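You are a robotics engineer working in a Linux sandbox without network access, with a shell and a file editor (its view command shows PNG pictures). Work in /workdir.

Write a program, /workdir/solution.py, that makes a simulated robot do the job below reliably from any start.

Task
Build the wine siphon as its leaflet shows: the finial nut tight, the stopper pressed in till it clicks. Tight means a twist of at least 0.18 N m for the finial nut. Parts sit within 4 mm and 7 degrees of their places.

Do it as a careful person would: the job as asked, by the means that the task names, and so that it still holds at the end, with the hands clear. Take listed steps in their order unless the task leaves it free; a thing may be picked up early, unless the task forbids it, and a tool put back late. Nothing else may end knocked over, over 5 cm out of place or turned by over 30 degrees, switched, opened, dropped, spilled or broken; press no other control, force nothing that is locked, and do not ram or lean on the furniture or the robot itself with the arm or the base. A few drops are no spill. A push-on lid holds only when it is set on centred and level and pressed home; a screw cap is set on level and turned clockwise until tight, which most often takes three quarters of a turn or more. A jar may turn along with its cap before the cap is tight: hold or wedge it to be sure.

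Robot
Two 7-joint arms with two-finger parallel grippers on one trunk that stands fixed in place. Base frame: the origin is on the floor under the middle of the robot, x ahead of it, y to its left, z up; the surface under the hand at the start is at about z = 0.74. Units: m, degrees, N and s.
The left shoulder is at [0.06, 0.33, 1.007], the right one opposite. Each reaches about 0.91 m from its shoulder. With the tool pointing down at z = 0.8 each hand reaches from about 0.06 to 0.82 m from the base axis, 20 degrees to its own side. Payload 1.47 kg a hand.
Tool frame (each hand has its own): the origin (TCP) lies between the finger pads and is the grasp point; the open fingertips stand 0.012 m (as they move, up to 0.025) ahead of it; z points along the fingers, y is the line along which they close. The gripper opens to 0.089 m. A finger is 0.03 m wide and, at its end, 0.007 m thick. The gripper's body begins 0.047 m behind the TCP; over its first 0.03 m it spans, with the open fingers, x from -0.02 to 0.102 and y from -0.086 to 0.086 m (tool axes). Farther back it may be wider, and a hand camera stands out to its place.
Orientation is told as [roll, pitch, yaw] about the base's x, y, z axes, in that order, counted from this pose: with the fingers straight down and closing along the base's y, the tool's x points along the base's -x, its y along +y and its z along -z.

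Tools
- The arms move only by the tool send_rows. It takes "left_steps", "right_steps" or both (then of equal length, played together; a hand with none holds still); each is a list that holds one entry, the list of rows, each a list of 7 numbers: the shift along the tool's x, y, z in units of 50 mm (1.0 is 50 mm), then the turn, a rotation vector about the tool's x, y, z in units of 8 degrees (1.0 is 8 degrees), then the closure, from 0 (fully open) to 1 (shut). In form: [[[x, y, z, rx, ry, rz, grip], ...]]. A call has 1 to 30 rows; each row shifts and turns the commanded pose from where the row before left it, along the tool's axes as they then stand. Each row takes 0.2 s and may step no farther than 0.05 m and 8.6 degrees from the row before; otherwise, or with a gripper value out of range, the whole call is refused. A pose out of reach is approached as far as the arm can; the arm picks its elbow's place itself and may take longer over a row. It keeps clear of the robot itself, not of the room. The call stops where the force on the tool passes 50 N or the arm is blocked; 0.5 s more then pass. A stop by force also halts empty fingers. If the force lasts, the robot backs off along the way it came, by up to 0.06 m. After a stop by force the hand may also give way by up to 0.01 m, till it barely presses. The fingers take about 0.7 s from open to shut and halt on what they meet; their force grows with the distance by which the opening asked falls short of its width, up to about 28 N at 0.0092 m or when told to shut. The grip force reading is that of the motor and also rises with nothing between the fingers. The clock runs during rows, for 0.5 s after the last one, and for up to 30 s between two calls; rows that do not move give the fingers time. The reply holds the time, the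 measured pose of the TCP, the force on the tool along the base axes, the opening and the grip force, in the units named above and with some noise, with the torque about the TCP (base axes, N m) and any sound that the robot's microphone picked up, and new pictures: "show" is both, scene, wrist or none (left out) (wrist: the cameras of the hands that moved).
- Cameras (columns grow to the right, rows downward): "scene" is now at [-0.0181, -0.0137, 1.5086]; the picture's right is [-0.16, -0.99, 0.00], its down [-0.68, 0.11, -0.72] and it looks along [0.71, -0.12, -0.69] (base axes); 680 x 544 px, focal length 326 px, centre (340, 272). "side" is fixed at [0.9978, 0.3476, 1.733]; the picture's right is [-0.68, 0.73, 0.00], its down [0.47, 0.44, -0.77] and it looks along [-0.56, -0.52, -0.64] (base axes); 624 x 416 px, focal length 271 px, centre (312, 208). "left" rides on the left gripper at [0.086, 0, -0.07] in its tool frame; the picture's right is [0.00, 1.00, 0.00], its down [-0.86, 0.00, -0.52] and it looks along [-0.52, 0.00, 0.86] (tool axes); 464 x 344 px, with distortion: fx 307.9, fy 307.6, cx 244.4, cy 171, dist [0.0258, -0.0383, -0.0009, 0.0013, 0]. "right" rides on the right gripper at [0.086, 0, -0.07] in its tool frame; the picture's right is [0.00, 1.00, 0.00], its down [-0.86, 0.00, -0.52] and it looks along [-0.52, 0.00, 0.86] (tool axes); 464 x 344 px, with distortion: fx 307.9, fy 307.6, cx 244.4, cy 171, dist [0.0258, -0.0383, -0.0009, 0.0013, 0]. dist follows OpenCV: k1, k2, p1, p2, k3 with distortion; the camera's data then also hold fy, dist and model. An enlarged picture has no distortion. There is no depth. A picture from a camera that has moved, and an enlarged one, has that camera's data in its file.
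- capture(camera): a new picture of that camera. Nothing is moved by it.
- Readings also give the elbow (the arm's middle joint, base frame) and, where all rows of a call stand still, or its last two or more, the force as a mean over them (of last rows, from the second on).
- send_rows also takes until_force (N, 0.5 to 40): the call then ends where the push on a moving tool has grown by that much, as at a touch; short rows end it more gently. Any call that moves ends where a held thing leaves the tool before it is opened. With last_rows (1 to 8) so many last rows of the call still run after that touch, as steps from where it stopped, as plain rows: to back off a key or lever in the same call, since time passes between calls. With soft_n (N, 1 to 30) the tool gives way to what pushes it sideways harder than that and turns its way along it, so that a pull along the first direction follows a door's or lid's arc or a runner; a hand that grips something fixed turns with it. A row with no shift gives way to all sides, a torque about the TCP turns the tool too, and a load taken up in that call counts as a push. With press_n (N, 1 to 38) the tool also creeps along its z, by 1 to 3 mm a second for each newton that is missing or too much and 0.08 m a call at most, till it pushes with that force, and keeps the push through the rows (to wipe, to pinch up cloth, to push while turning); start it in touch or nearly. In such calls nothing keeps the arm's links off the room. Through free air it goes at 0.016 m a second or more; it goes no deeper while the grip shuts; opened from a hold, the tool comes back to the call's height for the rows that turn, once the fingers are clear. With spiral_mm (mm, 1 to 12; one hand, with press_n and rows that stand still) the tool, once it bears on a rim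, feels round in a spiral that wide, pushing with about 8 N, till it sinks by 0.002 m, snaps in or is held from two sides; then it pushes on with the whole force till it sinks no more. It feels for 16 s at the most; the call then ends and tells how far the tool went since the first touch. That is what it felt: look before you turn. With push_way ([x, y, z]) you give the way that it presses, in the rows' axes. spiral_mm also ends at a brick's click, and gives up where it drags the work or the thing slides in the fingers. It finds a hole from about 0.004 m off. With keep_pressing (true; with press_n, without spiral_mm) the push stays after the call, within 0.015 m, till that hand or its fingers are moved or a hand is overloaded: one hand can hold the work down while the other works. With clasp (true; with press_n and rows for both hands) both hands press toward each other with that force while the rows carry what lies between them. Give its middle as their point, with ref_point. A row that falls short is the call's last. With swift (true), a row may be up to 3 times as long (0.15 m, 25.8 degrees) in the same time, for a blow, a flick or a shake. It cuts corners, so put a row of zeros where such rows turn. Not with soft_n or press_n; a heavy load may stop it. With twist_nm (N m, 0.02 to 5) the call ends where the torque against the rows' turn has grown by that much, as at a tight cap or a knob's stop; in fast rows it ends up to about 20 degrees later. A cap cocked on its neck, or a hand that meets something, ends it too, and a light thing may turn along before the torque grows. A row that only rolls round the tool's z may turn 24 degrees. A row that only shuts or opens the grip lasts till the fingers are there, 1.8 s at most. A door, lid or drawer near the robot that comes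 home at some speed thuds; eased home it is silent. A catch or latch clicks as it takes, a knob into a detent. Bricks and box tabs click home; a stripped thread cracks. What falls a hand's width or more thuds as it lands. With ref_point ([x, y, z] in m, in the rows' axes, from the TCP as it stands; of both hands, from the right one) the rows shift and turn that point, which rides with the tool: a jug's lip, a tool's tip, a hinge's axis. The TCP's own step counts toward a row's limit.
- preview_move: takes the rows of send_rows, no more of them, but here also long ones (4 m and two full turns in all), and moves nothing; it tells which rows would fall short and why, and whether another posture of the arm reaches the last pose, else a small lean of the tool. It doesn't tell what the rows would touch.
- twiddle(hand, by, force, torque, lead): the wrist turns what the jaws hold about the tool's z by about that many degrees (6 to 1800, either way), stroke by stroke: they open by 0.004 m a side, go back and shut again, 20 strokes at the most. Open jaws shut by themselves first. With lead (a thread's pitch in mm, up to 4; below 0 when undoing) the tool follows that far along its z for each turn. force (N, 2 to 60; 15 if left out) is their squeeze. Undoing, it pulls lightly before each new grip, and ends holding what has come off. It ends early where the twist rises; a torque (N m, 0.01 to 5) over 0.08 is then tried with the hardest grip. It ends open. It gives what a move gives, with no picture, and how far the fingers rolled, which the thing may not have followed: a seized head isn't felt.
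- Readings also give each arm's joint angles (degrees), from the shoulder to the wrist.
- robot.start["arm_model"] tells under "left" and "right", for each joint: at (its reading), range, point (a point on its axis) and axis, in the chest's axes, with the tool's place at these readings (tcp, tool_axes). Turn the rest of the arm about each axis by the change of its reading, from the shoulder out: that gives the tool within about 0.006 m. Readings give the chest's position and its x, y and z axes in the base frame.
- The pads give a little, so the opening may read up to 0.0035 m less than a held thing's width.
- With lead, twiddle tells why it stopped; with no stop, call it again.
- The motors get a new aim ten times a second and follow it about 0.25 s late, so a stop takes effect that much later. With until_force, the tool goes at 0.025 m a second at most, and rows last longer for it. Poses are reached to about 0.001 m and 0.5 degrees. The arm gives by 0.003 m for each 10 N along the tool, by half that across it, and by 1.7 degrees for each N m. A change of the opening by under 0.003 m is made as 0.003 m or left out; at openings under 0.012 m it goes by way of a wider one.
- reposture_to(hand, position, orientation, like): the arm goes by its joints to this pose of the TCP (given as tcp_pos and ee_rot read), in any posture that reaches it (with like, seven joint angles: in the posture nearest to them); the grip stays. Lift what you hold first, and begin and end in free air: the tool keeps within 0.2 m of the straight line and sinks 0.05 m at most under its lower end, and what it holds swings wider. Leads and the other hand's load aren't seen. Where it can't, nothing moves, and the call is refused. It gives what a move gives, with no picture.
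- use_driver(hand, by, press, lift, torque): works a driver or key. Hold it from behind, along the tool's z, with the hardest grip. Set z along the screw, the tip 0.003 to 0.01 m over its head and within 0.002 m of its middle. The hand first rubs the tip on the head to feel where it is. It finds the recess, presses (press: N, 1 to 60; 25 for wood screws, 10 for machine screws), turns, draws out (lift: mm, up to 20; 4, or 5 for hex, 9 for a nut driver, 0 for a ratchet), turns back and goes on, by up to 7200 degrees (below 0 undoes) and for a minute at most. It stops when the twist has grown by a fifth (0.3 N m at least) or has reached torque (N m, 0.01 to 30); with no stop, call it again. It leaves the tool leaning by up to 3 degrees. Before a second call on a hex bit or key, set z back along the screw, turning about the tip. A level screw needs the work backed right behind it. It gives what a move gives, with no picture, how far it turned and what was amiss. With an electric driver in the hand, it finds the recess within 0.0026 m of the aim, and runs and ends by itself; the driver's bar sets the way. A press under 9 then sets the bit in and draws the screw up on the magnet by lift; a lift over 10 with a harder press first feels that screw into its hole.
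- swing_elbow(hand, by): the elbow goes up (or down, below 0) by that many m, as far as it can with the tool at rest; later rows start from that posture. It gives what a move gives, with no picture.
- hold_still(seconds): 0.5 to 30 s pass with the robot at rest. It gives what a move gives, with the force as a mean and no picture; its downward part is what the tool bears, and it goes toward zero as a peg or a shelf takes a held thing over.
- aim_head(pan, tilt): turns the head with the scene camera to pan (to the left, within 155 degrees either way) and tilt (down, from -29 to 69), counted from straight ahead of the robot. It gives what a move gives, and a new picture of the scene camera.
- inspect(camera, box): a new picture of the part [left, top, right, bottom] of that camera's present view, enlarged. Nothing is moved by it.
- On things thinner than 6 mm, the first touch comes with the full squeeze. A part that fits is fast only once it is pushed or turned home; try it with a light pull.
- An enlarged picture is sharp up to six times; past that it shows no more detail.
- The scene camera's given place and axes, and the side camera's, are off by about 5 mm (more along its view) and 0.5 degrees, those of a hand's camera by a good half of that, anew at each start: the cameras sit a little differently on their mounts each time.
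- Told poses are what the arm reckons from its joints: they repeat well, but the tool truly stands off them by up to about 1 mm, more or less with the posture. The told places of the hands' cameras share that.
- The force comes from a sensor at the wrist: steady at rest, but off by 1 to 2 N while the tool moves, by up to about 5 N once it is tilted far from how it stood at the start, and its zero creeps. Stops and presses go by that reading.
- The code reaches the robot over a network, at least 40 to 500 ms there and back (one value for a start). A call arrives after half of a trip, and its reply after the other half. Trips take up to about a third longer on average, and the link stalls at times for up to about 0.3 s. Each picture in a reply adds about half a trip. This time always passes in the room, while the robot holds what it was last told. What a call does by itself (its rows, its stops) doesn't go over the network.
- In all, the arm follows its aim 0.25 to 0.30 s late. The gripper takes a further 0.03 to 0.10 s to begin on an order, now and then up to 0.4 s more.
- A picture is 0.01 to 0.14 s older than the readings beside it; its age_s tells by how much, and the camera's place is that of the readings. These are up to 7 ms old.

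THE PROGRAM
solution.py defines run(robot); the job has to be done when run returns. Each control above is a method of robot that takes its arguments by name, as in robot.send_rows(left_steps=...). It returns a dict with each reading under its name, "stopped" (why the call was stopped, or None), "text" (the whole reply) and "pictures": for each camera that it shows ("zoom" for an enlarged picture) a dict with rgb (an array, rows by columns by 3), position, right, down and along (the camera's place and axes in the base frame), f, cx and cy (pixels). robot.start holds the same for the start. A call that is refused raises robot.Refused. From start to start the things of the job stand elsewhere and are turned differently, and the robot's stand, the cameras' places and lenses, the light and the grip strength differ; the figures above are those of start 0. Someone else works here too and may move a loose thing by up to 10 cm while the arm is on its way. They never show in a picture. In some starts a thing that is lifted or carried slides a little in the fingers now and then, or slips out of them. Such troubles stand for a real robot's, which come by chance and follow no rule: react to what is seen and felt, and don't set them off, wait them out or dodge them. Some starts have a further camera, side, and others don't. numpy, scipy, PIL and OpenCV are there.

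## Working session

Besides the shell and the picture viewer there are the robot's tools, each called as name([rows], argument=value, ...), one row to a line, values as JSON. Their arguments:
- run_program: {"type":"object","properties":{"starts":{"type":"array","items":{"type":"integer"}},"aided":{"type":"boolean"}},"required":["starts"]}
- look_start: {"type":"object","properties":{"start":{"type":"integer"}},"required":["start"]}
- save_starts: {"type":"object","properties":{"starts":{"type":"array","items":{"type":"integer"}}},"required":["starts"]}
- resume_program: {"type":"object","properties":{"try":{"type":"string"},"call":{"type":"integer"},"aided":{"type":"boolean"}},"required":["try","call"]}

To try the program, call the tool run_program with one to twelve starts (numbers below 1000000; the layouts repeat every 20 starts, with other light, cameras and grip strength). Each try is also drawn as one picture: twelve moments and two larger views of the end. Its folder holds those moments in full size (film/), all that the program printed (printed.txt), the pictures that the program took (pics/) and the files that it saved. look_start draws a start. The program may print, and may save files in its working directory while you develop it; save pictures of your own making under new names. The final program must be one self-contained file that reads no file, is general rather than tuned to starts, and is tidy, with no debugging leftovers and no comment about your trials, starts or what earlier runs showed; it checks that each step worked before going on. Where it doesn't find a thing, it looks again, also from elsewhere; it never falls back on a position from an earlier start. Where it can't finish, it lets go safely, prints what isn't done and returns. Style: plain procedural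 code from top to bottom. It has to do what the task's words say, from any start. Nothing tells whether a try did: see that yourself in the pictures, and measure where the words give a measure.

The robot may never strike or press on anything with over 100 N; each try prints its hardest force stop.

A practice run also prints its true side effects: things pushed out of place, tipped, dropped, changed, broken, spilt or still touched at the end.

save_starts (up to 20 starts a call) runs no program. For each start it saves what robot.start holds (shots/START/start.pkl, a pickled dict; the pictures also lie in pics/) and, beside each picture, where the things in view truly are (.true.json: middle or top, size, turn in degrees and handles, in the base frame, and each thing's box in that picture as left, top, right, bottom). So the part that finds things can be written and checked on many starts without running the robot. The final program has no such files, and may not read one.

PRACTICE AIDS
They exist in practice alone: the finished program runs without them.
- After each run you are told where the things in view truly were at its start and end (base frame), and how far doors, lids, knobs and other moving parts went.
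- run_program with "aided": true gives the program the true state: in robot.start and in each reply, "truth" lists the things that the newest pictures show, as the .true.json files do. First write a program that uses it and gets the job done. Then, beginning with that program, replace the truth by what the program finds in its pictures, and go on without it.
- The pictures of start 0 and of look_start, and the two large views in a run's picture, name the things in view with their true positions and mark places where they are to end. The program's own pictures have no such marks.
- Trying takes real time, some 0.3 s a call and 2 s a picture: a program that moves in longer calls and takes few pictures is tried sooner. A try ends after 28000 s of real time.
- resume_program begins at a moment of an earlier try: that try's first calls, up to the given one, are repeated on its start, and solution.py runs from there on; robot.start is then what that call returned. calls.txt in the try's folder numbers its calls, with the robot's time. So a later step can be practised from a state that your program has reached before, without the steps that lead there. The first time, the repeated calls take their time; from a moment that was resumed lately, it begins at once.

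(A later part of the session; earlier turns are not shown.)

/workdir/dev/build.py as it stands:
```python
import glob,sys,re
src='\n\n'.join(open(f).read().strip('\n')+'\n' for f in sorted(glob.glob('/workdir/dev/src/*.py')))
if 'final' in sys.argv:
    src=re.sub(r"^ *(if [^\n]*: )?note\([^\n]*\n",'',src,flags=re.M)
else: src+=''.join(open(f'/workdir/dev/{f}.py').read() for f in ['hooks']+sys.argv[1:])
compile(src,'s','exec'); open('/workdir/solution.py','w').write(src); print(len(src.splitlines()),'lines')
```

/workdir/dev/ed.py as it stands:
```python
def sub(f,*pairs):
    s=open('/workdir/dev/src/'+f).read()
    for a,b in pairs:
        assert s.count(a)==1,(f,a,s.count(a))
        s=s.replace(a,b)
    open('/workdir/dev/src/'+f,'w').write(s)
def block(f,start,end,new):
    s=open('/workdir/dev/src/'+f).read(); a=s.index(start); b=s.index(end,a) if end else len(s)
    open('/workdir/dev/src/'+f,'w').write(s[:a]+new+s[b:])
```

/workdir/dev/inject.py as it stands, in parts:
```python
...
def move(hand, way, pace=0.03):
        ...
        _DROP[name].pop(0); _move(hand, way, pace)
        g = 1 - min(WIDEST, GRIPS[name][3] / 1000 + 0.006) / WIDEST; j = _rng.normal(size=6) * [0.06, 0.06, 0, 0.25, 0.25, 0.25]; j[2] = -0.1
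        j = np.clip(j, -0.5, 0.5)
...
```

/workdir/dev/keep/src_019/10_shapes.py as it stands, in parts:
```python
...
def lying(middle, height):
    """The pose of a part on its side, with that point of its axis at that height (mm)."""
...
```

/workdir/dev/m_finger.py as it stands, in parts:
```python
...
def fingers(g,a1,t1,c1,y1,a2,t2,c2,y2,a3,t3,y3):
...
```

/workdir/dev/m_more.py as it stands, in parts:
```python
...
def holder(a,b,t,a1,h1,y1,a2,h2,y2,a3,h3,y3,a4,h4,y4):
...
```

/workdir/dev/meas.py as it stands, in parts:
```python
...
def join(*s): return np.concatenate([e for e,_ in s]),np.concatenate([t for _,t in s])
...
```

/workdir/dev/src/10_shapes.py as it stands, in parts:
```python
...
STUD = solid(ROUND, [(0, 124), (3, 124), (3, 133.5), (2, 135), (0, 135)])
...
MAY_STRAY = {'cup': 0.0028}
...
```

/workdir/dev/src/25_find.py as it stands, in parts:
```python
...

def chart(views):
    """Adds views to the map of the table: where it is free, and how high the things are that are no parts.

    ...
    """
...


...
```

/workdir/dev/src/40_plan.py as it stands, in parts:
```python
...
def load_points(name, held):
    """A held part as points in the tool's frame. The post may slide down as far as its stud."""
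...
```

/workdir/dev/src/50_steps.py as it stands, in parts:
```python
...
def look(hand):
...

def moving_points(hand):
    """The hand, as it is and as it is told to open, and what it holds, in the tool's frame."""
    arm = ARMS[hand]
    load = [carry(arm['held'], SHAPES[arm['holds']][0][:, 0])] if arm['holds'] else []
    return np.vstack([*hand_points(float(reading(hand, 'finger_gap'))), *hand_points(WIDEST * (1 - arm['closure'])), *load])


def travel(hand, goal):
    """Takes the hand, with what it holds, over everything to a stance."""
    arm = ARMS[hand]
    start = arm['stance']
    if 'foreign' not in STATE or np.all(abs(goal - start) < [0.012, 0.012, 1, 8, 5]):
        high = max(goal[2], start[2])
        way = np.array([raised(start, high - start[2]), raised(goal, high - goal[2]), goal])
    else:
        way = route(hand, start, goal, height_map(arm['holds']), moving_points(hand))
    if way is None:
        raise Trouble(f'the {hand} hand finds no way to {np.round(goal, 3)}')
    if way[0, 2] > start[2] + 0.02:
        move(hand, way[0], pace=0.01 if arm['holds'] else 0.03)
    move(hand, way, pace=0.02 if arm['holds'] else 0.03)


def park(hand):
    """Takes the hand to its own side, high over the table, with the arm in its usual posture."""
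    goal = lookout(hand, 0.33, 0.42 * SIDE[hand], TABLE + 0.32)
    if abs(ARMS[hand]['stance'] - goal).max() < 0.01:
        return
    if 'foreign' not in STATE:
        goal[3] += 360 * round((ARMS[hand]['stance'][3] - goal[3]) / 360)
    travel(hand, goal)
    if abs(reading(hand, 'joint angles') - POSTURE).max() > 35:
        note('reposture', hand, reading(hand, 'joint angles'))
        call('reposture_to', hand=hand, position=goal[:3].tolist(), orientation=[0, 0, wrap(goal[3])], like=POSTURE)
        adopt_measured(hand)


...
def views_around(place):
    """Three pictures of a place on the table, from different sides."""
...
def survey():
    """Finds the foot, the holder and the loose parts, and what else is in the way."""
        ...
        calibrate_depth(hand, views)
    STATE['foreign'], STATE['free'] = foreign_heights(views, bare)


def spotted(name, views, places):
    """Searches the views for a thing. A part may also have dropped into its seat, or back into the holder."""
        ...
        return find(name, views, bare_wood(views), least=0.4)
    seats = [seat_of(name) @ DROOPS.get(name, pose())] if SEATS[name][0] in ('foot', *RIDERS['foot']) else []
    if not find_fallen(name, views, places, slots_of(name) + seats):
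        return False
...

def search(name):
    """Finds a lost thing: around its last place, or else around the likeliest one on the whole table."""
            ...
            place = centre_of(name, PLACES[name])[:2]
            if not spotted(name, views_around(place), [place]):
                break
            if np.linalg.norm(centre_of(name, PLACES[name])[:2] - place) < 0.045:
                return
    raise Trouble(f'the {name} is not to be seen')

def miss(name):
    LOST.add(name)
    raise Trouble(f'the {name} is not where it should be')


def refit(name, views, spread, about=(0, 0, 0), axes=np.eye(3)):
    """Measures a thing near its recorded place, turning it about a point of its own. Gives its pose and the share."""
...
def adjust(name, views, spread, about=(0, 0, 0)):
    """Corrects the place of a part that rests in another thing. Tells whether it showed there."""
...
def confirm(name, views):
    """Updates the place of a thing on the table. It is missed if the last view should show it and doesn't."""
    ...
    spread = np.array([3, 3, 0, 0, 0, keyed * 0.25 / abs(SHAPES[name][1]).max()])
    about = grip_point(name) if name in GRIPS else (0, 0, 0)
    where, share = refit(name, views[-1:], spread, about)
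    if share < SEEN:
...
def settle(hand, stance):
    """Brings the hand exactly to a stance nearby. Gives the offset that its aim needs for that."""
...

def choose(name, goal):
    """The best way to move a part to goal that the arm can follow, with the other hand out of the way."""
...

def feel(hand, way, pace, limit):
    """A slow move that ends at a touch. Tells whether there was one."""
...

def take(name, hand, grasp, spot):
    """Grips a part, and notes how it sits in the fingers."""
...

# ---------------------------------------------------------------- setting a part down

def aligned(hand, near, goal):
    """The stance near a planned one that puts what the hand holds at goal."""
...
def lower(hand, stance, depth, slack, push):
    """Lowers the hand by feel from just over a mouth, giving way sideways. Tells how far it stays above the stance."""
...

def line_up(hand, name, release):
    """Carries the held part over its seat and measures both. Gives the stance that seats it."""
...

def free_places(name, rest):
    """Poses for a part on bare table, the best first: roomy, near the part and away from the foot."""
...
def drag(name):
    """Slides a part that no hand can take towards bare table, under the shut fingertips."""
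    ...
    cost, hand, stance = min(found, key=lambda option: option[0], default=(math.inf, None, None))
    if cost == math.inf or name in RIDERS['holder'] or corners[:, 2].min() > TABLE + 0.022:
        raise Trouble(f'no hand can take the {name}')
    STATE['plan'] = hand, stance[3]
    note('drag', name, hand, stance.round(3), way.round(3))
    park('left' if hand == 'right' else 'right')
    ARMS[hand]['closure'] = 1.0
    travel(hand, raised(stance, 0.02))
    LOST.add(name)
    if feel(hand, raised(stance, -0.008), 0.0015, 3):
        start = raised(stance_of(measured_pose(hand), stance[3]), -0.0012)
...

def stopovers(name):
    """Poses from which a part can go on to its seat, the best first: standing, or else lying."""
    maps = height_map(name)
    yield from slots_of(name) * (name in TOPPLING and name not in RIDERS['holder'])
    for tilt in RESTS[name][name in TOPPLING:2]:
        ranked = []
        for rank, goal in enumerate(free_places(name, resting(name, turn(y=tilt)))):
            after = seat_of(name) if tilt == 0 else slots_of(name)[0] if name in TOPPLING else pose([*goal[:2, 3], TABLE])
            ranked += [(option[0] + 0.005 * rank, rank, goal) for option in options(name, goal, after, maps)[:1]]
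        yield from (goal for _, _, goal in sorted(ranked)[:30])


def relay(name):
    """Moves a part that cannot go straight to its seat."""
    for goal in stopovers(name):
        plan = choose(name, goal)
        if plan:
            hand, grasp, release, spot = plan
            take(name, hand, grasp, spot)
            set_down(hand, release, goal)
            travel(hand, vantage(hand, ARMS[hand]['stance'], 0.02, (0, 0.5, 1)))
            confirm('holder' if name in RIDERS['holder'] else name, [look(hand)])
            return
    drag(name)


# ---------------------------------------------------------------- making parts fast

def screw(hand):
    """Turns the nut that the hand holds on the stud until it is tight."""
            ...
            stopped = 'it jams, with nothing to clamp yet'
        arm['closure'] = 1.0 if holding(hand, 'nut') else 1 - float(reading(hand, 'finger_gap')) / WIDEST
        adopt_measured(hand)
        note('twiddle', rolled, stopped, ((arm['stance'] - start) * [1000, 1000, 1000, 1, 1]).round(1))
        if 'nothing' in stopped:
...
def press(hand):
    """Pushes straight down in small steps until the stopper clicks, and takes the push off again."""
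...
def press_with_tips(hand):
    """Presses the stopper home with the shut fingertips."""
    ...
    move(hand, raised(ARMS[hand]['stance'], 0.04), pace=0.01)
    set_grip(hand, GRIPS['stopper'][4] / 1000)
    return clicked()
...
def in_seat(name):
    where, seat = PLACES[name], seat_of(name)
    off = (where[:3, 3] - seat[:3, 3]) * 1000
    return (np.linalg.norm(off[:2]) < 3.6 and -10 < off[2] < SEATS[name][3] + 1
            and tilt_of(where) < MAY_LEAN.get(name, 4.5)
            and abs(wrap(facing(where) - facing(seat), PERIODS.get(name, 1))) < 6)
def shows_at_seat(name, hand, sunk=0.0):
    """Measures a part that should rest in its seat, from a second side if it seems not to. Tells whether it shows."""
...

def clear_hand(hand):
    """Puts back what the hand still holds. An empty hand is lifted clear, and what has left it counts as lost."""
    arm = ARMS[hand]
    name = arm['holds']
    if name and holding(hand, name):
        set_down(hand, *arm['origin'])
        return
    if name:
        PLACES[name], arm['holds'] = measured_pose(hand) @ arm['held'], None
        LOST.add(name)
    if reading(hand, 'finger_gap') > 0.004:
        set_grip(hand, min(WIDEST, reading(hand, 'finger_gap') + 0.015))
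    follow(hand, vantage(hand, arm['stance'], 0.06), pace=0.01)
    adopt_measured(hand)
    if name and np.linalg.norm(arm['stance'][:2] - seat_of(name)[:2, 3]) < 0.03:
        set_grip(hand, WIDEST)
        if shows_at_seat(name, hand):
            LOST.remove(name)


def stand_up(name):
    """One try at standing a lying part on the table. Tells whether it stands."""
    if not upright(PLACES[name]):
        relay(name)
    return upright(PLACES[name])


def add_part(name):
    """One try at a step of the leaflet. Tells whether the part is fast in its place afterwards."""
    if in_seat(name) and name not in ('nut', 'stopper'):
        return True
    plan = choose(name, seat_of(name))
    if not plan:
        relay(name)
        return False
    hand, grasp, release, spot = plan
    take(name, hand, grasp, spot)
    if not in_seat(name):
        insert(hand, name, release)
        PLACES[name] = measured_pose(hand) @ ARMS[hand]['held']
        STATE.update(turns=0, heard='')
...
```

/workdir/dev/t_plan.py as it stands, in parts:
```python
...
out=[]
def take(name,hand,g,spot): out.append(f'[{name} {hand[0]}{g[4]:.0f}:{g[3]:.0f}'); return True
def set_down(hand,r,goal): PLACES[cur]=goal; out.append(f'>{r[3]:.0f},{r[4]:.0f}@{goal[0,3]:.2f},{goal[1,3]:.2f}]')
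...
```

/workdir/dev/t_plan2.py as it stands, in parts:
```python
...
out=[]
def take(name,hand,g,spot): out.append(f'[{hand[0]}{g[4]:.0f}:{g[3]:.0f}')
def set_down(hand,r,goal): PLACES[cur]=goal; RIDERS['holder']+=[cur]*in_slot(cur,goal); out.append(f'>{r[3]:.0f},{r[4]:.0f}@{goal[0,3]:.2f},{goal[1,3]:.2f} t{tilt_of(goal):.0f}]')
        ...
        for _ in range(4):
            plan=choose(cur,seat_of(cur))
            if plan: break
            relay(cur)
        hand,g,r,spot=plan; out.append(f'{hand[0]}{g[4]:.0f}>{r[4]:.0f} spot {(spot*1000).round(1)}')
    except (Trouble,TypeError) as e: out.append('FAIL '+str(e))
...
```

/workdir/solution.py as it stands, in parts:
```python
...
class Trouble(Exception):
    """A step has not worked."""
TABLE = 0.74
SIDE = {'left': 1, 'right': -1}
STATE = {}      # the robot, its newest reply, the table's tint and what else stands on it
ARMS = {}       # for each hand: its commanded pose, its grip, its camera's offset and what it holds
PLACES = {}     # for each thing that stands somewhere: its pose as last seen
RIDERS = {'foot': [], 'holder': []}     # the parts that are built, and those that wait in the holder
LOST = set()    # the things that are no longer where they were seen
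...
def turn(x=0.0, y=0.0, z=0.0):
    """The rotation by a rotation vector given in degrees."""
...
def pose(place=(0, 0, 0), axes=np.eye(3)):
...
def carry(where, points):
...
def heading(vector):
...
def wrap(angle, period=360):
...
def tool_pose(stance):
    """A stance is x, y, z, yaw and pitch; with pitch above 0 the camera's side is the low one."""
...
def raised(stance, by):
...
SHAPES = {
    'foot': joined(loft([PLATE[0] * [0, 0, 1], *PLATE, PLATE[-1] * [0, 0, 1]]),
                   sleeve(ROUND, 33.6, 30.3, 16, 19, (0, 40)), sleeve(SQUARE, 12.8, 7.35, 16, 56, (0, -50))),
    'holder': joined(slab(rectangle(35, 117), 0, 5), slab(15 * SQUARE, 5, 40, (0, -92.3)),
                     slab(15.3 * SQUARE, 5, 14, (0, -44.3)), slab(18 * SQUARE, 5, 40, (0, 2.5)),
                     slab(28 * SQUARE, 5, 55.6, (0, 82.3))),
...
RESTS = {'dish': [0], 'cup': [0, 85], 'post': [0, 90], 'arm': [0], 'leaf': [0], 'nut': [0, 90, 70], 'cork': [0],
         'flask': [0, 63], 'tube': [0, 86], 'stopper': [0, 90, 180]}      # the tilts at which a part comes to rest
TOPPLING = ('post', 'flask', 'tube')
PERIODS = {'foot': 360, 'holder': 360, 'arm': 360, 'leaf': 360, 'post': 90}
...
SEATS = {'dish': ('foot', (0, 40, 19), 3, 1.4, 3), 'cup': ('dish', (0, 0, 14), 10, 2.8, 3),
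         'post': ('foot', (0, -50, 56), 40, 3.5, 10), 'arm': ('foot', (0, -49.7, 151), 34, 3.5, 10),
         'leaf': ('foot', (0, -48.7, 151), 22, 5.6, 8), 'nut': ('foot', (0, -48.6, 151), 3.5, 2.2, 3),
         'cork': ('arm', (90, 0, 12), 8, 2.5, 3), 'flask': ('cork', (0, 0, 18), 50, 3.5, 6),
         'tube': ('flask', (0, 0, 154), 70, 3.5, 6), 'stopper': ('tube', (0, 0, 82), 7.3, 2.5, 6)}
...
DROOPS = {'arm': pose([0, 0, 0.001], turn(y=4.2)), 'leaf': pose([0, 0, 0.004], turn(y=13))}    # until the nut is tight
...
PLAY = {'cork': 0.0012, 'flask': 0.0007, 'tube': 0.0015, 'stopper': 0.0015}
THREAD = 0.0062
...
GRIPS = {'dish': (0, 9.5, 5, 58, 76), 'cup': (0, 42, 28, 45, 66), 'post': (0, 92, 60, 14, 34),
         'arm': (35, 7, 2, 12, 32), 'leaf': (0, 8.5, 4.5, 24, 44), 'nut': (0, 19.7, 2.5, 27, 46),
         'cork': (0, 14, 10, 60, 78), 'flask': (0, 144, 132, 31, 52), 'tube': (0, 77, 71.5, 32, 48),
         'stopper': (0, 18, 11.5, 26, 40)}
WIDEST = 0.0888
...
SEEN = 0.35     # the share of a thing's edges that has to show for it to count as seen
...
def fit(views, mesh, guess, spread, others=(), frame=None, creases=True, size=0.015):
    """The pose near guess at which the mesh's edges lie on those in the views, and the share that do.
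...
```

```bash
cd /workdir/dev; python3 - <<'E'
from ed import *
F='50_steps.py'
block(F,"def moving_points","def park",'''def moving_points(hand):
    """The hand, as it is and as it is told to open, and what it holds, in the tool's frame."""
    arm = ARMS[hand]
    points = [*hand_points(float(reading(hand, 'finger_gap'))), *hand_points(WIDEST * (1 - arm['closure']))]
    return np.vstack([*points, load_points(arm['holds'], arm['held'])] if arm['holds'] else points)


def holding(hand):
    """Tells whether the fingers are still as far apart as when they closed on their part."""
    return abs(reading(hand, 'finger_gap') - ARMS[hand]['gap']) < 0.002


def check_hold(hand):
    if ARMS[hand]['holds'] and not holding(hand):
        raise Trouble(f"the {ARMS[hand]['holds']} has slipped")


def travel(hand, goal):
    """Takes the hand, with what it holds, over everything to a stance."""
    arm = ARMS[hand]
    start = arm['stance']
    if 'foreign' not in STATE or np.all(abs(goal - start) < [0.012, 0.012, 1, 8, 5]):
        high = max(goal[2], start[2])
        way = np.array([raised(start, high - start[2]), raised(goal, high - goal[2]), goal])
    else:
        way = route(hand, start, goal, height_map(arm['holds']), moving_points(hand))
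    if way is None:
        raise Trouble(f'the {hand} hand finds no way to {np.round(goal, 3)}')
    if way[0, 2] > start[2] + 0.02:
        move(hand, way[0], pace=0.01 if arm['holds'] else 0.03)
        check_hold(hand)
    move(hand, way, pace=0.02 if arm['holds'] else 0.03)
    check_hold(hand)


''')
sub(F,("    STATE['foreign'], STATE['free'] = foreign_heights(views, bare)\n","    chart(views)\n"),
("    seats = [seat_of(name) @ DROOPS.get(name, pose())] if SEATS[name][0] in ('foot', *RIDERS['foot']) else []\n",
 "    seats = [seat_of(name) @ DROOPS.get(name, pose())] if SEATS[name].parent in ('foot', *RIDERS['foot']) else []\n"),
('''            if not spotted(name, views_around(place), [place]):
                break
            if np.linalg.norm(centre_of(name, PLACES[name])[:2] - place) < 0.045:
                return
''','''            views = views_around(place)
            if not spotted(name, views, [place]):
                break
            if np.linalg.norm(centre_of(name, PLACES[name])[:2] - place) < 0.045:
                chart(views)
                return
'''),
("    about = grip_point(name) if name in GRIPS else (0, 0, 0)\n","    about = GRIPS[name][0].point if name in GRIPS else (0, 0, 0)\n"))
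block(F,"def choose","def feel",'''def choose(name, goal, grips):
    """The best plan to move a part to goal that the arm can follow, with the other hand out of the way."""
    for hand in SIDE:
        if abs(reading(hand, 'joint angles')[2]) > 60:
            park(hand)
    maps = height_map(name)
    for plan in (plan for grip in grips for plan in options(name, grip, PLACES[name], goal, maps)[:40]):
        hand, points = plan.hand, np.vstack(hand_points(plan.grip.opening))
        there = route(hand, ARMS[hand]['stance'], plan.grasp, maps, points)
        points = np.vstack([points, load_points(name, np.linalg.inv(tool_pose(plan.grasp)) @ PLACES[name])])
        onward = route(hand, plan.grasp, raised(plan.release, depth_at(name, goal) + 0.015), maps, points)
        if there is not None and onward is not None:
            park('left' if hand == 'right' else 'right')
            if in_reach(hand, np.vstack([there, onward, plan.release])):
                STATE['tried'] = hand, plan.grasp[3]
                note('plan', name, hand, plan.grasp.round(3), plan.release.round(3), (plan.spot * 1000).round(1), plan.grip.point, plan.grip.opening)
                return plan
    return None


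def approach(name, plan):
    """Looks at a part from above and from close by. Gives the stance that grips it."""
    hand, grip, planned = plan.hand, plan.grip, PLACES[name]
    base = 'holder' if name in RIDERS['holder'] else 'foot' if near_seat(name, planned) else None
    hover = top_over_pads(name, grip, plan.grasp) + 0.012
    ARMS[hand]['closure'] = 1 - grip.opening / WIDEST
    stance, views = plan.grasp, []
    for close in (False, True):
        travel(hand, raised(stance, hover) if close else vantage(hand, raised(stance, hover), 0.06, (0, 0.5, 1)))
        views.append(look(hand))
        confirm(base or name, views)
        if base and not adjust(name, views, (0.7, 0.7, 0, 0.3, 0.3, name in PERIODS), grip.point) and close:
            miss(name)
        turned = wrap(facing(PLACES[name]) - facing(planned))
        stance = stance_at(carry(PLACES[name], grip.point), plan.spot, plan.grasp[3] + turned, plan.grasp[4])
        if np.linalg.norm(stance[:2] - plan.grasp[:2]) > 0.012 or abs(turned) > 15:
            miss(name)
    return stance + settle(hand, raised(stance, hover))


''')
block(F,"def take(","# ---------------------------------------------------------------- setting a part down",'''def take(name, plan):
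    """Grips a part, and notes how it sits in the fingers."""
    hand, grip, arm = plan.hand, plan.grip, ARMS[plan.hand]
    stance = approach(name, plan)
    for limit in (4, 5):
        if not feel(hand, raised(stance, -0.0006), 0.004, limit):
            break
    if stance_error(hand, stance)[2] < -0.0025:
        raise Trouble(f'the hand touched something on its way to the {name}')
    if arm['stance'][2] > stance[2] + 0.0001:
        move(hand, raised(arm['stance'], 0.001))
    gap = set_grip(hand, 0)
    note('gripped', name, gap, (stance_error(hand, stance) * [1000, 1000, 1000, 1, 1]).round(1), reading(hand, 'joint angles').round(), reading(hand, 'elbow').round(2))
    if abs(gap - grip.width) > 0.004:
        raise Trouble(f'the fingers closed to {gap * 1000:.0f} mm on the {name}')
    # The pads centre the part, turn its axis into their plane and lie flat on its faces.
    axes = tool_pose(stance)[:3, :3].T @ PLACES[name][:3, :3]
    across = turn(z=heading(axes[1]) - wrap(heading(axes[1]), 90) * (name in PERIODS))[:, 0]
    held = pose(axes=axes @ Rotation.align_vectors([axes[1]], [across])[0].as_matrix())
    middle = carry(np.linalg.inv(measured_pose(hand)) @ PLACES[name], grip.point)
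    held[:3, 3] = middle * [1, 0, 1] - carry(held, grip.point)
    arm.update(holds=name, grip=grip, gap=gap, held=held, taken=held, origin=(stance, PLACES[name]))
    unlist(name)


def measure_held(hand, view):
    """Updates how the part sits in the fingers, where it may have slid down or swung."""
    arm = ARMS[hand]
    name, point = arm['holds'], arm['grip'].point
    PLACES[name] = view['tool'] @ arm['taken']
    where, share = refit(name, [view], (0.4, 0.3, 0.4, 0.5, 1, 0.5), point, view['tool'][:3, :3])
    for spread in ((0.7, 0.3, 4, 0.7, 1.5, 0.7), (0.7, 0.3, 4, 1, 7, 1), (1, 0.3, 10, 1.5, 16, 1.5)):
        if share < 0.75:
            slid, slid_share = refit(name, [view], spread, point, turn(z=arm['stance'][3]))
            if slid_share > share + 0.1: note('SLID', name)
            if slid_share > share + 0.1:
                where, share, arm['taken'] = slid, slid_share, np.linalg.inv(view['tool']) @ slid
    if share < 0.25:
        raise Trouble(f'the {name} does not show in the fingers')
    PLACES[name], arm['held'] = where, np.linalg.inv(view['tool']) @ where


''')
block(F,"def line_up","def free_places",'''def stud_place(view):
    """Where the stud's tip is. The post has play in its socket, so the foot alone does not tell."""
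    guess = PLACES['foot'] @ pose([0, -0.049, 0.016])
    where, share = fit([view], STUD, guess, (1, 1, 0, 0, 0, 0), [mesh[1] for mesh in scenery('post', 'nut')], size=0.01)
    note('stud', round(share, 2), ((where - seat_of('nut'))[:2, 3] * 1000).round(1))
    return (where if share > 0.45 else seat_of('nut'))[:2, 3]


def check_cup(views):
    """Misses the cup if it has left its place, while it can still be reached from above."""
    where, share = refit('cup', views, (2, 2, 0.3, 0.5, 0.5, 0))
    note('cup stays', round(share, 2), ((where - seat_of('cup'))[:2, 3] * 1000).round(1))
    if share > 0 and (share < SEEN or np.linalg.norm((where - seat_of('cup'))[:2, 3]) > 0.0036):
        miss('cup')


def line_up(hand, name, release):
    """Carries the held part over its seat and measures both. Gives the stance that seats it."""
    seat, views = SEATS[name], []
    for close in (False, True):
        stance = raised(aligned(hand, release, seat_of(name)), seat.depth + 0.011)
        travel(hand, stance if close else vantage(hand, stance, 0.04))
        views.append(look(hand))
        measure_held(hand, views[-1])
        confirm('foot', views)
        if seat.parent != 'foot':
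            adjust(seat.parent, views, (1, 1, 0, 0.3, 0.3, seat.parent in PERIODS), seat.mouth)
    STATE['axes'].append(seat_of('dish')[:2, 3])
    goal = seat_of(name)
    if name == 'post':
        check_cup(views)
    if name == 'nut':
        goal[:2, 3] = stud_place(views[0])
    stance = aligned(hand, release, goal)
    if name == 'nut' and (abs(stance[4]) > 3.5 or np.linalg.norm(stance[:2] - goal[:2, 3]) > 0.0025):
        raise Trouble('the nut has slid off the middle of the fingers')
    return stance


def insert(hand, name, release):
    """Lowers the held part into its seat. Where it lands on the rim, it is measured anew and tried all around."""
    seat, rims = SEATS[name], []
    for radius, count in ((0, 1), (0, 1), (0.0014, 5), (0.0026, 7)):
        stance = line_up(hand, name, release)
        for angle in np.arange(count) * 2 * math.pi / count:
            note('insert', name)
            aside = [radius * math.cos(angle), radius * math.sin(angle), 0, 0, 0]
            short = lower(hand, stance + aside, seat.depth, seat.slack, seat.push)
            check_hold(hand)
            if -0.005 < short < seat.slack and stance[2] + short < max(rims, default=math.inf) - 0.002:
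                return
            rims.append(stance[2] + short)
            move(hand, raised(ARMS[hand]['stance'], max(seat.depth - short, 0) + 0.005), pace=0.005)
    raise Trouble(f'the {name} does not go into its place')


def centre(hand, name):
    """Shifts the held part within the play of its seat, so that the stack stays over the dish."""
    tool, axes = measured_pose(hand), np.array(STATE['axes'])
    axis = np.median(axes[np.linalg.norm(axes - axes[-1], axis=1) < 0.006], axis=0)
    off = axis - carry(tool @ ARMS[hand]['held'], ARMS[hand]['grip'].point)[:2]
    shift = off * min(0.8, PLAY[name] / (np.linalg.norm(off) + 1e-9))
    note('centre', name, (off * 1000).round(1))
    if np.linalg.norm(shift) > 0.0005:
        settle(hand, stance_of(tool, ARMS[hand]['stance'][3]) + [*shift, 0.0004, 0, 0])


def let_go(hand):
    """Opens the fingers a little and lifts them straight up, clear of what they held."""
    arm = ARMS[hand]
    name, arm['holds'] = arm['holds'], None
    PLACES[name] = measured_pose(hand) @ arm['held']
    set_grip(hand, arm['grip'].opening)
    move(hand, raised(arm['stance'], top_over_pads(name, arm['grip'], arm['stance']) + 0.03), pace=0.01)


def leave_at(hand, stance, goal, depth):
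    """Lets the held part down by feel, from depth over a stance, and leaves it at goal."""
    name = ARMS[hand]['holds']
    lower(hand, stance, depth, 0.005, 5)
    let_go(hand)
    PLACES[name] = goal
    RIDERS['holder'] += [name] * in_slot(name, goal)


def set_down(hand, release, goal):
    """Sets what the hand holds on the table or into the holder."""
    depth = depth_at(ARMS[hand]['holds'], goal)
    travel(hand, raised(aligned(hand, release, goal), depth + 0.025))
    measure_held(hand, look(hand))
    leave_at(hand, aligned(hand, release, goal), goal, depth)


def put_back(hand):
    """Takes a part back to where it came from, however far it has slid in the fingers."""
    arm, tool = ARMS[hand], measured_pose(hand)
    name, (stance, origin) = arm['holds'], arm['origin']
    depth = depth_at(name, origin) + 0.02
    if not holding(hand):
        length = SHAPES[name][1][..., 2].max()
        arm.update(gap=reading(hand, 'finger_gap'), held=np.linalg.inv(tool) @ pose(tool[:3, 3] - [0, 0, length + 0.02]))
        depth += length - (carry(origin, arm['grip'].point)[2] - origin[2, 3])
    if np.linalg.norm(arm['stance'][:2] - stance[:2]) > 0.003:
        travel(hand, raised(stance, depth))
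    leave_at(hand, stance, origin, min(depth, arm['stance'][2] - stance[2]) - 0.004)


''')
block(F,"def stopovers","# ---------------------------------------------------------------- making parts fast",'''def stopovers(name):
    """Poses from which a part can go on to its seat, the best first: standing, or else lying."""
    maps = height_map(name)
    yield from slots_of(name) * (name in TOPPLING and name not in RIDERS['holder'])
    for tilt in RESTS[name][name in TOPPLING:2]:
        ranked = []
        for rank, goal in enumerate(free_places(name, resting(name, turn(y=tilt)))):
            standing = slots_of(name)[0] if name in TOPPLING else pose([*goal[:2, 3], TABLE])
            plans = options(name, GRIPS[name][0], goal, standing if tilt else seat_of(name), maps)
            ranked += [(plan.cost + 0.005 * rank, rank, goal) for plan in plans[:1]]
        yield from (goal for _, _, goal in sorted(ranked)[:30])


def relay(name):
    """Moves a part that cannot go straight to its seat."""
    maps = height_map(name)
    grips = [grip for grip in GRIPS[name] if options(name, grip, PLACES[name], PLACES[name], maps)]
    for goal in stopovers(name) if grips else ():
        plan = choose(name, goal, grips)
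        if plan:
            take(name, plan)
            set_down(plan.hand, plan.release, goal)
            travel(plan.hand, vantage(plan.hand, ARMS[plan.hand]['stance'], 0.02, (0, 0.5, 1)))
            confirm('holder' if name in RIDERS['holder'] else name, [look(plan.hand)])
            return
    drag(name)


''')
sub(F,("1.0 if holding(hand, 'nut') else","1.0 if holding(hand) else"),
("note('twiddle', rolled, stopped,","note('twiddle', rolled, stopped, reading(hand, 'finger_gap'),"),
("set_grip(hand, GRIPS['stopper'][4] / 1000)","set_grip(hand, GRIPS['stopper'][0].opening)"),
('''    if cost == math.inf or name in RIDERS['holder'] or corners[:, 2].min() > TABLE + 0.022:
        raise Trouble(f'no hand can take the {name}')
    STATE['plan'] = hand, stance[3]
''','''    LOST.add(name)
    if cost == math.inf or name in RIDERS['holder'] or corners[:, 2].min() > TABLE + 0.022:
        raise Trouble(f'no hand can take the {name}')
    STATE['tried'] = hand, stance[3]
'''),
('''    travel(hand, raised(stance, 0.02))
    LOST.add(name)
''','''    travel(hand, raised(stance, 0.02))
'''),
('''    off = (where[:3, 3] - seat[:3, 3]) * 1000
    return (np.linalg.norm(off[:2]) < 3.6 and -10 < off[2] < SEATS[name][3] + 1
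''','''    off = where[:3, 3] - seat[:3, 3]
    return (np.linalg.norm(off[:2]) < MAY_STRAY.get(name, 0.0036) and -0.01 < off[2] < SEATS[name].slack + 0.001
'''))
block(F,"def clear_hand",None,'''def clear_hand(hand):
    """Puts back what the hand still holds. An empty hand is lifted clear, and what has left it counts as lost."""
    arm = ARMS[hand]
    name, gap = arm['holds'], float(reading(hand, 'finger_gap'))
    if name and arm['closure'] == 1 and gap > 0.004:
        put_back(hand)
        return
    if name:
        PLACES[name], arm['holds'] = measured_pose(hand) @ arm['held'], None
        LOST.add(name)
    if gap > 0.004:
        set_grip(hand, min(WIDEST, gap + 0.015))
    follow(hand, vantage(hand, arm['stance'], 0.06), pace=0.01)
    adopt_measured(hand)
    if name and np.linalg.norm(arm['stance'][:2] - seat_of(name)[:2, 3]) < 0.03:
        set_grip(hand, WIDEST)
        travel(hand, vantage(hand, arm['stance'], 0, (0, 0.5, 1)))
        if shows_at_seat(name, hand):
            LOST.remove(name)


def stand_up(name):
    """One try at standing a lying part on the table. Tells whether it stands."""
    if not upright(PLACES[name]):
        relay(name)
    return upright(PLACES[name])


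def add_part(name):
    """One try at a step of the leaflet. Tells whether the part is fast in its place afterwards."""
    if in_seat(name) and name not in ('nut', 'stopper'):
        return True
    plan = choose(name, seat_of(name), GRIPS[name][:2])
    if not plan:
        relay(name)
        return False
    hand = plan.hand
    take(name, plan)
    if not in_seat(name):
        insert(hand, name, plan.release)
        PLACES[name] = measured_pose(hand) @ ARMS[hand]['held']
        STATE.update(turns=0, heard='')
    fast = screw(hand) if name == 'nut' else press(hand) if name == 'stopper' else True
    if name in PLAY:
        centre(hand, name)
    let_go(hand)
    if not shows_at_seat(name, hand, THREAD * (name == 'nut' and fast)):
        miss(name)
    if name == 'stopper' and in_seat(name) and not fast:
        fast = press_with_tips(hand) and shows_at_seat(name, hand)
    return fast and in_seat(name)


def unbuilt():
    return [name for name in SEATS if name not in RIDERS['foot']]


def build_up_to(name):
    """One try at the first step that is still to do. Tells whether the given part is built."""
    part = unbuilt()[0]
    if add_part(part):
        RIDERS['foot'].append(part)
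    return name in RIDERS['foot']


def persist(step, name):
    """Tries a step until it has worked, clearing the hand after each mishap. Tells whether it has."""
    STATE['failed'], mishap = [], False
    for _ in range(12):
        try:
            if mishap:
                clear_hand(STATE['tried'][0])
                STATE['failed'] += [] if LOST else [STATE['tried']]
            mishap = False
            for thing in sorted(LOST):
                search(thing)
                LOST.remove(thing)
            if step(name):
                return True
        except Trouble as trouble:
            print(f'Trying again, as {trouble}.')
            note('TROUBLE', name, trouble)
            mishap = True
    return False


def build():
    survey()
    persist(stand_up, 'nut')
    for name in SEATS:
        if not persist(build_up_to, name):
            raise Trouble(f'the {unbuilt()[0]} could not be set in its place')
        if name == 'nut':
            PLACES.update({part: seat_of(part) for part in DROOPS})


def run(robot):
    STATE.update(robot=robot, reply=robot.start, tried=('right', 0), axes=[], heard='', turns=0)
    for hand in SIDE:
        ARMS[hand] = dict(closure=0.0, mount=pose(), holds=None)
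        adopt_measured(hand)
    try:
        build()
    except Trouble as trouble:
        print(f'Giving up, as {trouble}.')
    for hand in sorted(SIDE, key=lambda hand: hand != STATE['tried'][0]):
        for _ in range(3):
            try:
                if ARMS[hand]['holds']:
                    clear_hand(hand)
                park(hand)
                break
            except Trouble as trouble:
                print(f'While clearing the {hand} hand, {trouble}.')
    print('Not done: ' + ', '.join(unbuilt()) + '.' if unbuilt() else 'The siphon is built.')
''')
E
python3 build.py; python3 -m pyflakes ../solution.py 2>&1 | head; grep -n "grip_point\|GRIPS\[name\]\[[1-4]\]\|SEATS\[name\]\[\|'plan'\]" src/*
```

```text
1867 lines
python3.13: No module named pyflakes
```

```bash
cd /workdir/dev; python3 - <<'E'
from ed import *
F='50_steps.py'
block(F,"def check_cup","def line_up","")
sub(F,("""    if name == 'post':
        check_cup(views)
""",""),
("    if np.linalg.norm(arm['stance'][:2] - stance[:2]) > 0.003:\n","    if np.any(abs(arm['stance'] - stance) > [0.003, 0.003, 1, 3, 3]):\n"),
("""        PLACES[name], arm['holds'] = measured_pose(hand) @ arm['held'], None
        LOST.add(name)
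""","""        PLACES[name], arm['holds'], STATE['fallen'] = measured_pose(hand) @ arm['held'], None, name
        LOST.add(name)
"""),
("""        return False
    hand = plan.hand
""","""        return False
    if name == 'post' and STATE.pop('fallen', None) == 'post':
        LOST.add('cup')     # It may have been struck, and under the arm it will be out of reach.
        return False
    hand = plan.hand
"""))
for f in ('t_plan.py','t_plan2.py'):
    s=open(f).read()
    s=s.replace("def take(name,hand,g,spot): out.append(f'[{name} {hand[0]}{g[4]:.0f}:{g[3]:.0f}'); return True","def take(name,p): out.append(f'[{name} {p.hand[0]}{p.grasp[4]:.0f}:{p.grasp[3]:.0f} g{[g is p.grip for g in GRIPS[name]].index(True)}')")
    s=s.replace("def take(name,hand,g,spot): out.append(f'[{hand[0]}{g[4]:.0f}:{g[3]:.0f}')","def take(name,p): out.append(f'[{p.hand[0]}{p.grasp[4]:.0f}:{p.grasp[3]:.0f} g{[g is p.grip for g in GRIPS[name]].index(True)}')")
    s=s.replace("grip=0","closure=0").replace("choose(cur,seat_of(cur))","choose(cur,seat_of(cur),GRIPS[cur][:2])").replace("hand,g,r,spot=plan;","_,hand,gr,spot,g,r=plan; out.append('' if gr is GRIPS[cur][0] else 'g1');")
    open(f,'w').write(s)
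s=open('inject.py').read().replace("GRIPS[name][3] / 1000","arm['grip'].width"); open('inject.py','w').write(s)
E
export OMP_NUM_THREADS=1; (python3 t_plan.py 021 > /tmp/p1.txt & python3 t_plan.py 023 > /tmp/p2.txt; wait); cat /tmp/p1.txt /tmp/p2.txt | tr -s ' '
```

```text
120 [nut r-55:-272 g0 >-45,33@0.49,-0.22] dish r0 cup r0 post r-22 arm r-22 leaf r0 nut r0 cork r0 flask l22 tube l33 stopper l22 9
121 [nut r-22:-186 g0 >-120,-22@0.40,-0.37] [nut r33:-120 g0 >-90,-55@0.40,-0.31] dish l0 cup l0 post l0 arm r0 leaf l0 nut r0 cork r0 flask l0 tube l0 stopper l-11 20
122 [nut r33:-91 g0 >-150,-55@0.47,-0.38] dish l0 cup l0 post r0 arm r0 leaf r0 nut r0 cork r0 flask l0 tube l11 stopper l0 9
123 [nut r0:-107 g0 >-60,0@0.41,-0.36] [nut r33:-60 g0 >-60,-55@0.40,-0.30] dish l0 cup r0 post r0 arm r0 leaf r0 nut r0 cork r0 flask l11 tube r0 stopper r0 18
124 [nut r-55:-261 g0 >-255,33@0.39,-0.28] dish l0 cup l0 post r0 arm r0 leaf r0 nut r0 cork r0 flask l0 tube l11 stopper l0 8
125 [nut r33:-70 g0 >-105,-55@0.53,-0.35] dish r0 cup l22 post r-22 arm r0 leaf r0 nut r0 cork r-11 flask l33 tube l-33 stopper l-33 7
126 [nut r-55:-160 g0 >-150,33@0.55,-0.41] dish r0 cup r11 post r-33 arm r0 leaf r0 nut r0 cork r-11 flask l33 tube l-33 stopper l-33 8
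127 [nut r-55:-117 g0 >-45,33@0.35,-0.18] dish l0 cup l11 post l0 arm r0 leaf r0 nut r0 cork r0 flask l0 tube l0 stopper l11 9
128 [nut r33:-86 g0 >-60,-55@0.44,-0.25] dish l0 cup r0 post r-11 arm r0 leaf r0 nut r0 cork r0 flask l11 tube l22 stopper l-11 10
129 [nut r33:-16 g0 >-45,-55@0.50,-0.24] dish l0 cup r0 post l22 arm r0 leaf r0 nut r0 cork r0 flask l22 tube l22 stopper l-22 8
130 [nut r-55:-208 g0 >-165,33@0.34,-0.42] dish l0 cup l11 post r0 arm r0 leaf l0 nut r0 cork r0 flask l0 tube r0 stopper l0 9
131 [nut r-55:-114 g0 >-30,33@0.39,-0.15] dish r0 cup l0 post r0 arm r0 leaf l-11 nut r0 cork r0 flask l0 tube l11 stopper l0 8
200 [nut r-55:-270 g0 >-45,33@0.50,-0.22] dish r0 cup r0 post r-22 arm r-22 leaf r0 nut r0 cork r0 flask l22 tube l33 stopper l-22 8
201 [nut r-22:-188 g0 >-120,-22@0.43,-0.31] [nut r33:-120 g0 >-135,-55@0.40,-0.31] dish l0 cup l0 post l0 arm r0 leaf l0 nut r0 cork FAIL flask l0 tube l0 stopper l-11 19
206 [nut r-55:-159 g0 >-150,33@0.55,-0.41] dish r0 cup r11 post r-33 arm r0 leaf r0 nut r0 cork r-11 flask l33 tube l-33 stopper l-33 9
207 [nut r-55:-117 g0 >-45,33@0.35,-0.19] dish l0 cup l-22 post l0 arm r0 leaf r0 nut r0 cork r0 flask l0 tube l0 stopper l-11 9
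212 [nut r33:-157 g0 >-75,-55@0.43,-0.22] dish l0 cup l0 post l0 arm r0 leaf r0 nut r0 cork r0 flask l0 tube l11 stopper l-22 7
213 [nut r-11:-175 g0 >-60,-11@0.47,-0.28] [nut r33:-60 g0 >-90,-55@0.46,-0.27] dish r0 cup l0 post l-22 arm r0 leaf r0 nut r0 cork r0 flask l22 tube l22 stopper l-22 15
214 [nut r33:-45 g0 >-120,-55@0.44,-0.32] dish l0 cup l0 post l0 arm r0 leaf l0 nut r0 cork r-11 flask l0 tube l0 stopper l-11 7
215 [nut r33:-84 g0 >-60,-55@0.40,-0.12] dish r0 cup l0 post l0 arm r0 leaf r0 nut r0 cork r0 flask l0 tube l0 stopper l0 9
216 [nut r0:-135 g0 >-240,0@0.35,-0.31] [nut r33:-60 g0 >-60,-55@0.32,-0.24] dish l0 cup r0 post l0 arm r0 leaf l0 nut r0 cork r0 flask l0 tube l0 stopper l0 18
217 [nut r0:-180 g0 >-60,0@0.45,-0.29] [nut r33:-60 g0 >-60,-55@0.44,-0.28] dish l0 cup l0 post r0 arm r0 leaf l-22 nut r0 cork r0 flask l11 tube l22 stopper r-11 20
218 [nut l-55:83 g0 >-15,33@0.52,-0.18] dish l0 cup l33 post l22 arm r-11 leaf r11 nut r0 cork r-22 flask l-22 tube l33 stopper l-22 6
219 [nut r-33:-199 g0 >-90,-33@0.39,-0.38] [nut r33:-90 g0 >-75,-55@0.36,-0.24] dish r0 cup l0 post l0 arm r0 leaf r0 nut r0 cork r0 flask l0 tube l0 stopper l0 16
```

```bash
cd /workdir/dev; ls /tmp/fall | wc -l; cat fall.sh; export OMP_NUM_THREADS=1; (timeout 550 python3 t_plan2.py 0 2 > /tmp/p1.txt & timeout 550 python3 t_plan2.py 1 2 > /tmp/p2.txt; wait); cat /tmp/p1.txt /tmp/p2.txt | tr -s ' ' | sort
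```

```text
132
export OMP_NUM_THREADS=1 OPENBLAS_NUM_THREADS=1
python3 t_fall.py 0 2 "$@" > /tmp/f0.txt 2>&1 & python3 t_fall.py 1 2 "$@" > /tmp/f1.txt 2>&1; wait; cat /tmp/f0.txt /tmp/f1.txt | sort -k3,3 -k2,2
arm 105 0 [ 0.62 -0.25 0.75] r0>0 spot [-1. 0. 20.4] 0
cork 109 1 [ 0.61 -0.04 0.77] [drag l 40 [-0.04 -0.01]] r33>33 spot [11. 0. 19.7] 4
cup 100 0 [ 0.59 -0.01 0.78] r0>0 spot [ 0. 0. 10.1] 1
cup 102 85 [0.41 0.18 0.76] [l31:112 g0 >90,-53@0.39,0.14 t0] l0>0 spot [ 0. 0. 10.1] 10
cup 104 85 [0.5 0.04 0.76] [drag l 0 [-0.03 0.03]] [r11:-19 g0 >-150,11@0.42,0.13 t85] l31>-53 spot [-2. 0. 18.6] 18
cup 105 85 [0.55 0.31 0.76] l-31>53 spot [ 2. 0. 18.6] 0
cup 106 85 [0.54 0.15 0.76] l-31>53 spot [ 2. 0. 18.6] 0
cup 107 85 [0.35 0.39 0.76] l31>-53 spot [-2. 0. 18.6] 0
cup 109 85 [0.54 0.02 0.76] [drag r 0 [-0.04 0.01]] l-31>53 spot [ 2. 0. 18.6] 2
cup 110 85 [0.38 0.36 0.76] [l0:93 g0 >240,0@0.40,0.39 t85] l31>-53 spot [-2. 0. 18.6] 13
dish 106 1 [ 0.66 -0.05 0.77] r11>11 spot [ 7.5 0. 18.7] 1
dish 107 1 [0.45 0.13 0.76] r0>0 spot [-2.5 0. 17.2] 1
dish 108 20 [0.56 0.02 0.76] r-12>-32 spot [-10.5 0. 19.7] 0
flask 104 63 [0.48 0.19 0.78] l10>-54 spot [-4. 0. 20.6] 0
flask 110 63 [0.51 0.1 0.78] [drag l 0 [-0.04 0. ]] g1 l-10>54 spot [ 4. 0. 20.6] 1
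flask 112 63 [0.5 0.15 0.78] r10>-54 spot [-4. 0. 20.6] 0
leaf 102 0 [ 0.48 -0.13 0.76] [drag l 40 [-0.04 0. ]] r-33>-33 spot [-11. 0. 23.7] 1
leaf 112 0 [ 0.53 -0.13 0.75] r0>0 spot [-4. 0. 21.5] 0
nut 100 90 [ 0.5 -0.19 0.75] [r33:-90 g0 >-75,-55@0.50,-0.23 t0] r0>0 spot [ 0. 0. 11.7] 2
nut 101 70 [ 0.64 -0.35 0.75] [r-32:-178 g0 >-120,-12@0.40,-0.37 t90] [r33:-120 g0 >-75,-55@0.40,-0.25 t0] r0>0 spot [ 0. 0. 11.7] 10
nut 102 70 [ 0.47 -0.35 0.75] [r1:-164 g0 >-60,21@0.41,-0.31 t90] [r33:-60 g0 >-60,-55@0.40,-0.25 t0] r0>0 spot [ 0. 0. 11.7] 10
post 101 102 [0.56 0.09 0.78] [l-5:92 g3 >60,-17@0.44,0.27 t90] l33>-55 spot [10.5 0. 23.5] 4
post 102 90 [0.52 0.06 0.75] [r0:-38 g0 >-30,0@0.34,0.10 t90] r-33>55 spot [-10.5 0. 23.5] 4
post 104 0 [ 0.53 -0.04 0.82] r0>0 spot [ 0. 0. 11.7] 0
post 109 0 [0.62 0. 0.82] r0>0 spot [ 0. 0. 11.7] 0
stopper 101 90 [0.5 0.2 0.75] [l-22:210 g0 >60,-22@0.41,0.23 t90] [l33:60 g0 >75,-55@0.40,0.23 t0] l0>0 spot [ 0. 0. 19.2] 26
stopper 102 180 [0.59 0.19 0.75] [drag l 0 [-0.03 -0.03]] [drag l 0 [ 0.01 -0.04]] [drag l 0 [-0.01 -0.04]] [drag l 0 [-0.04 -0.02]] FAIL cannot unpack non-iterable NoneType object 89
stopper 104 90 [0.35 0.29 0.75] [l-55:127 g0 >90,33@0.40,0.10 t0] r0>0 spot [ 0. 0. 19.2] 10
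stopper 107 90 [0.52 0.32 0.75] [drag l 0 [ 0. -0.04]] [drag l 0 [0. 0.04]] [drag l 0 [ 0. -0.04]] [drag l 0 [0. 0.04]] FAIL cannot unpack non-iterable NoneType object 5
stopper 109 180 [0.47 0.17 0.75] [drag l 0 [ 0.04 -0.01]] [drag l 0 [-0.01 -0.04]] [drag l 0 [0. 0.04]] [drag l 0 [ 0.01 -0.04]] FAIL cannot unpack non-iterable NoneType object 117
tube 100 86 [0.56 0.02 0.75] [l-33:174 g0 >54,55@0.64,0.20 t0] l33>33 spot [ 9. 0. 22.8] 2
tube 101 32 [0.55 0.26 0.82] l-5>27 spot [ 8.5 0. 22.5] 1
tube 104 29 [0.54 0.23 0.81] l-3>25 spot [ 8. 0. 22.5] 1
tube 107 73 [0.47 0.19 0.76] FAIL no hand can take the tube 1
tube 112 68 [0.6 0.3 0.8] l-12>56 spot [10.5 0. 22.8] 0
```

```bash
cd /workdir/dev; python3 build.py; python3 - <<'E'
import ast,builtins
src=open('/workdir/solution.py').read(); t=ast.parse(src)
defs={n.name for n in t.body if isinstance(n,(ast.FunctionDef,ast.ClassDef))}
stores={n.id for n in ast.walk(t) if isinstance(n,ast.Name) and isinstance(n.ctx,ast.Store)}|{a.arg for n in ast.walk(t) if isinstance(n,ast.arguments) for a in n.args+([n.vararg] if n.vararg else [])+([n.kwarg] if n.kwarg else [])}
imps={(a.asname or a.name).split('.')[0] for n in ast.walk(t) if isinstance(n,(ast.Import,ast.ImportFrom)) for a in n.names}
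loads={n.id for n in ast.walk(t) if isinstance(n,ast.Name) and isinstance(n.ctx,ast.Load)}
print('undefined',loads-defs-stores-imps-set(dir(builtins))); print('unused',(defs|stores|imps)-loads)
import symtable
def walk(s,top):
    for sym in s.get_symbols():
        if sym.is_global() and sym.is_referenced() and sym.get_name() not in top and sym.get_name() not in dir(builtins): print('global?',s.get_name(),sym.get_name())
    for c in s.get_children(): walk(c,top)
st=symtable.symtable(src,'s','exec'); walk(st,{x.get_name() for x in st.get_symbols() if x.is_assigned() or x.is_imported() or x.is_namespace()})
E
```

```text
1860 lines
undefined {'f', 'drawn_in', 'trouble', 'refusal'}
unused {'_'}
```

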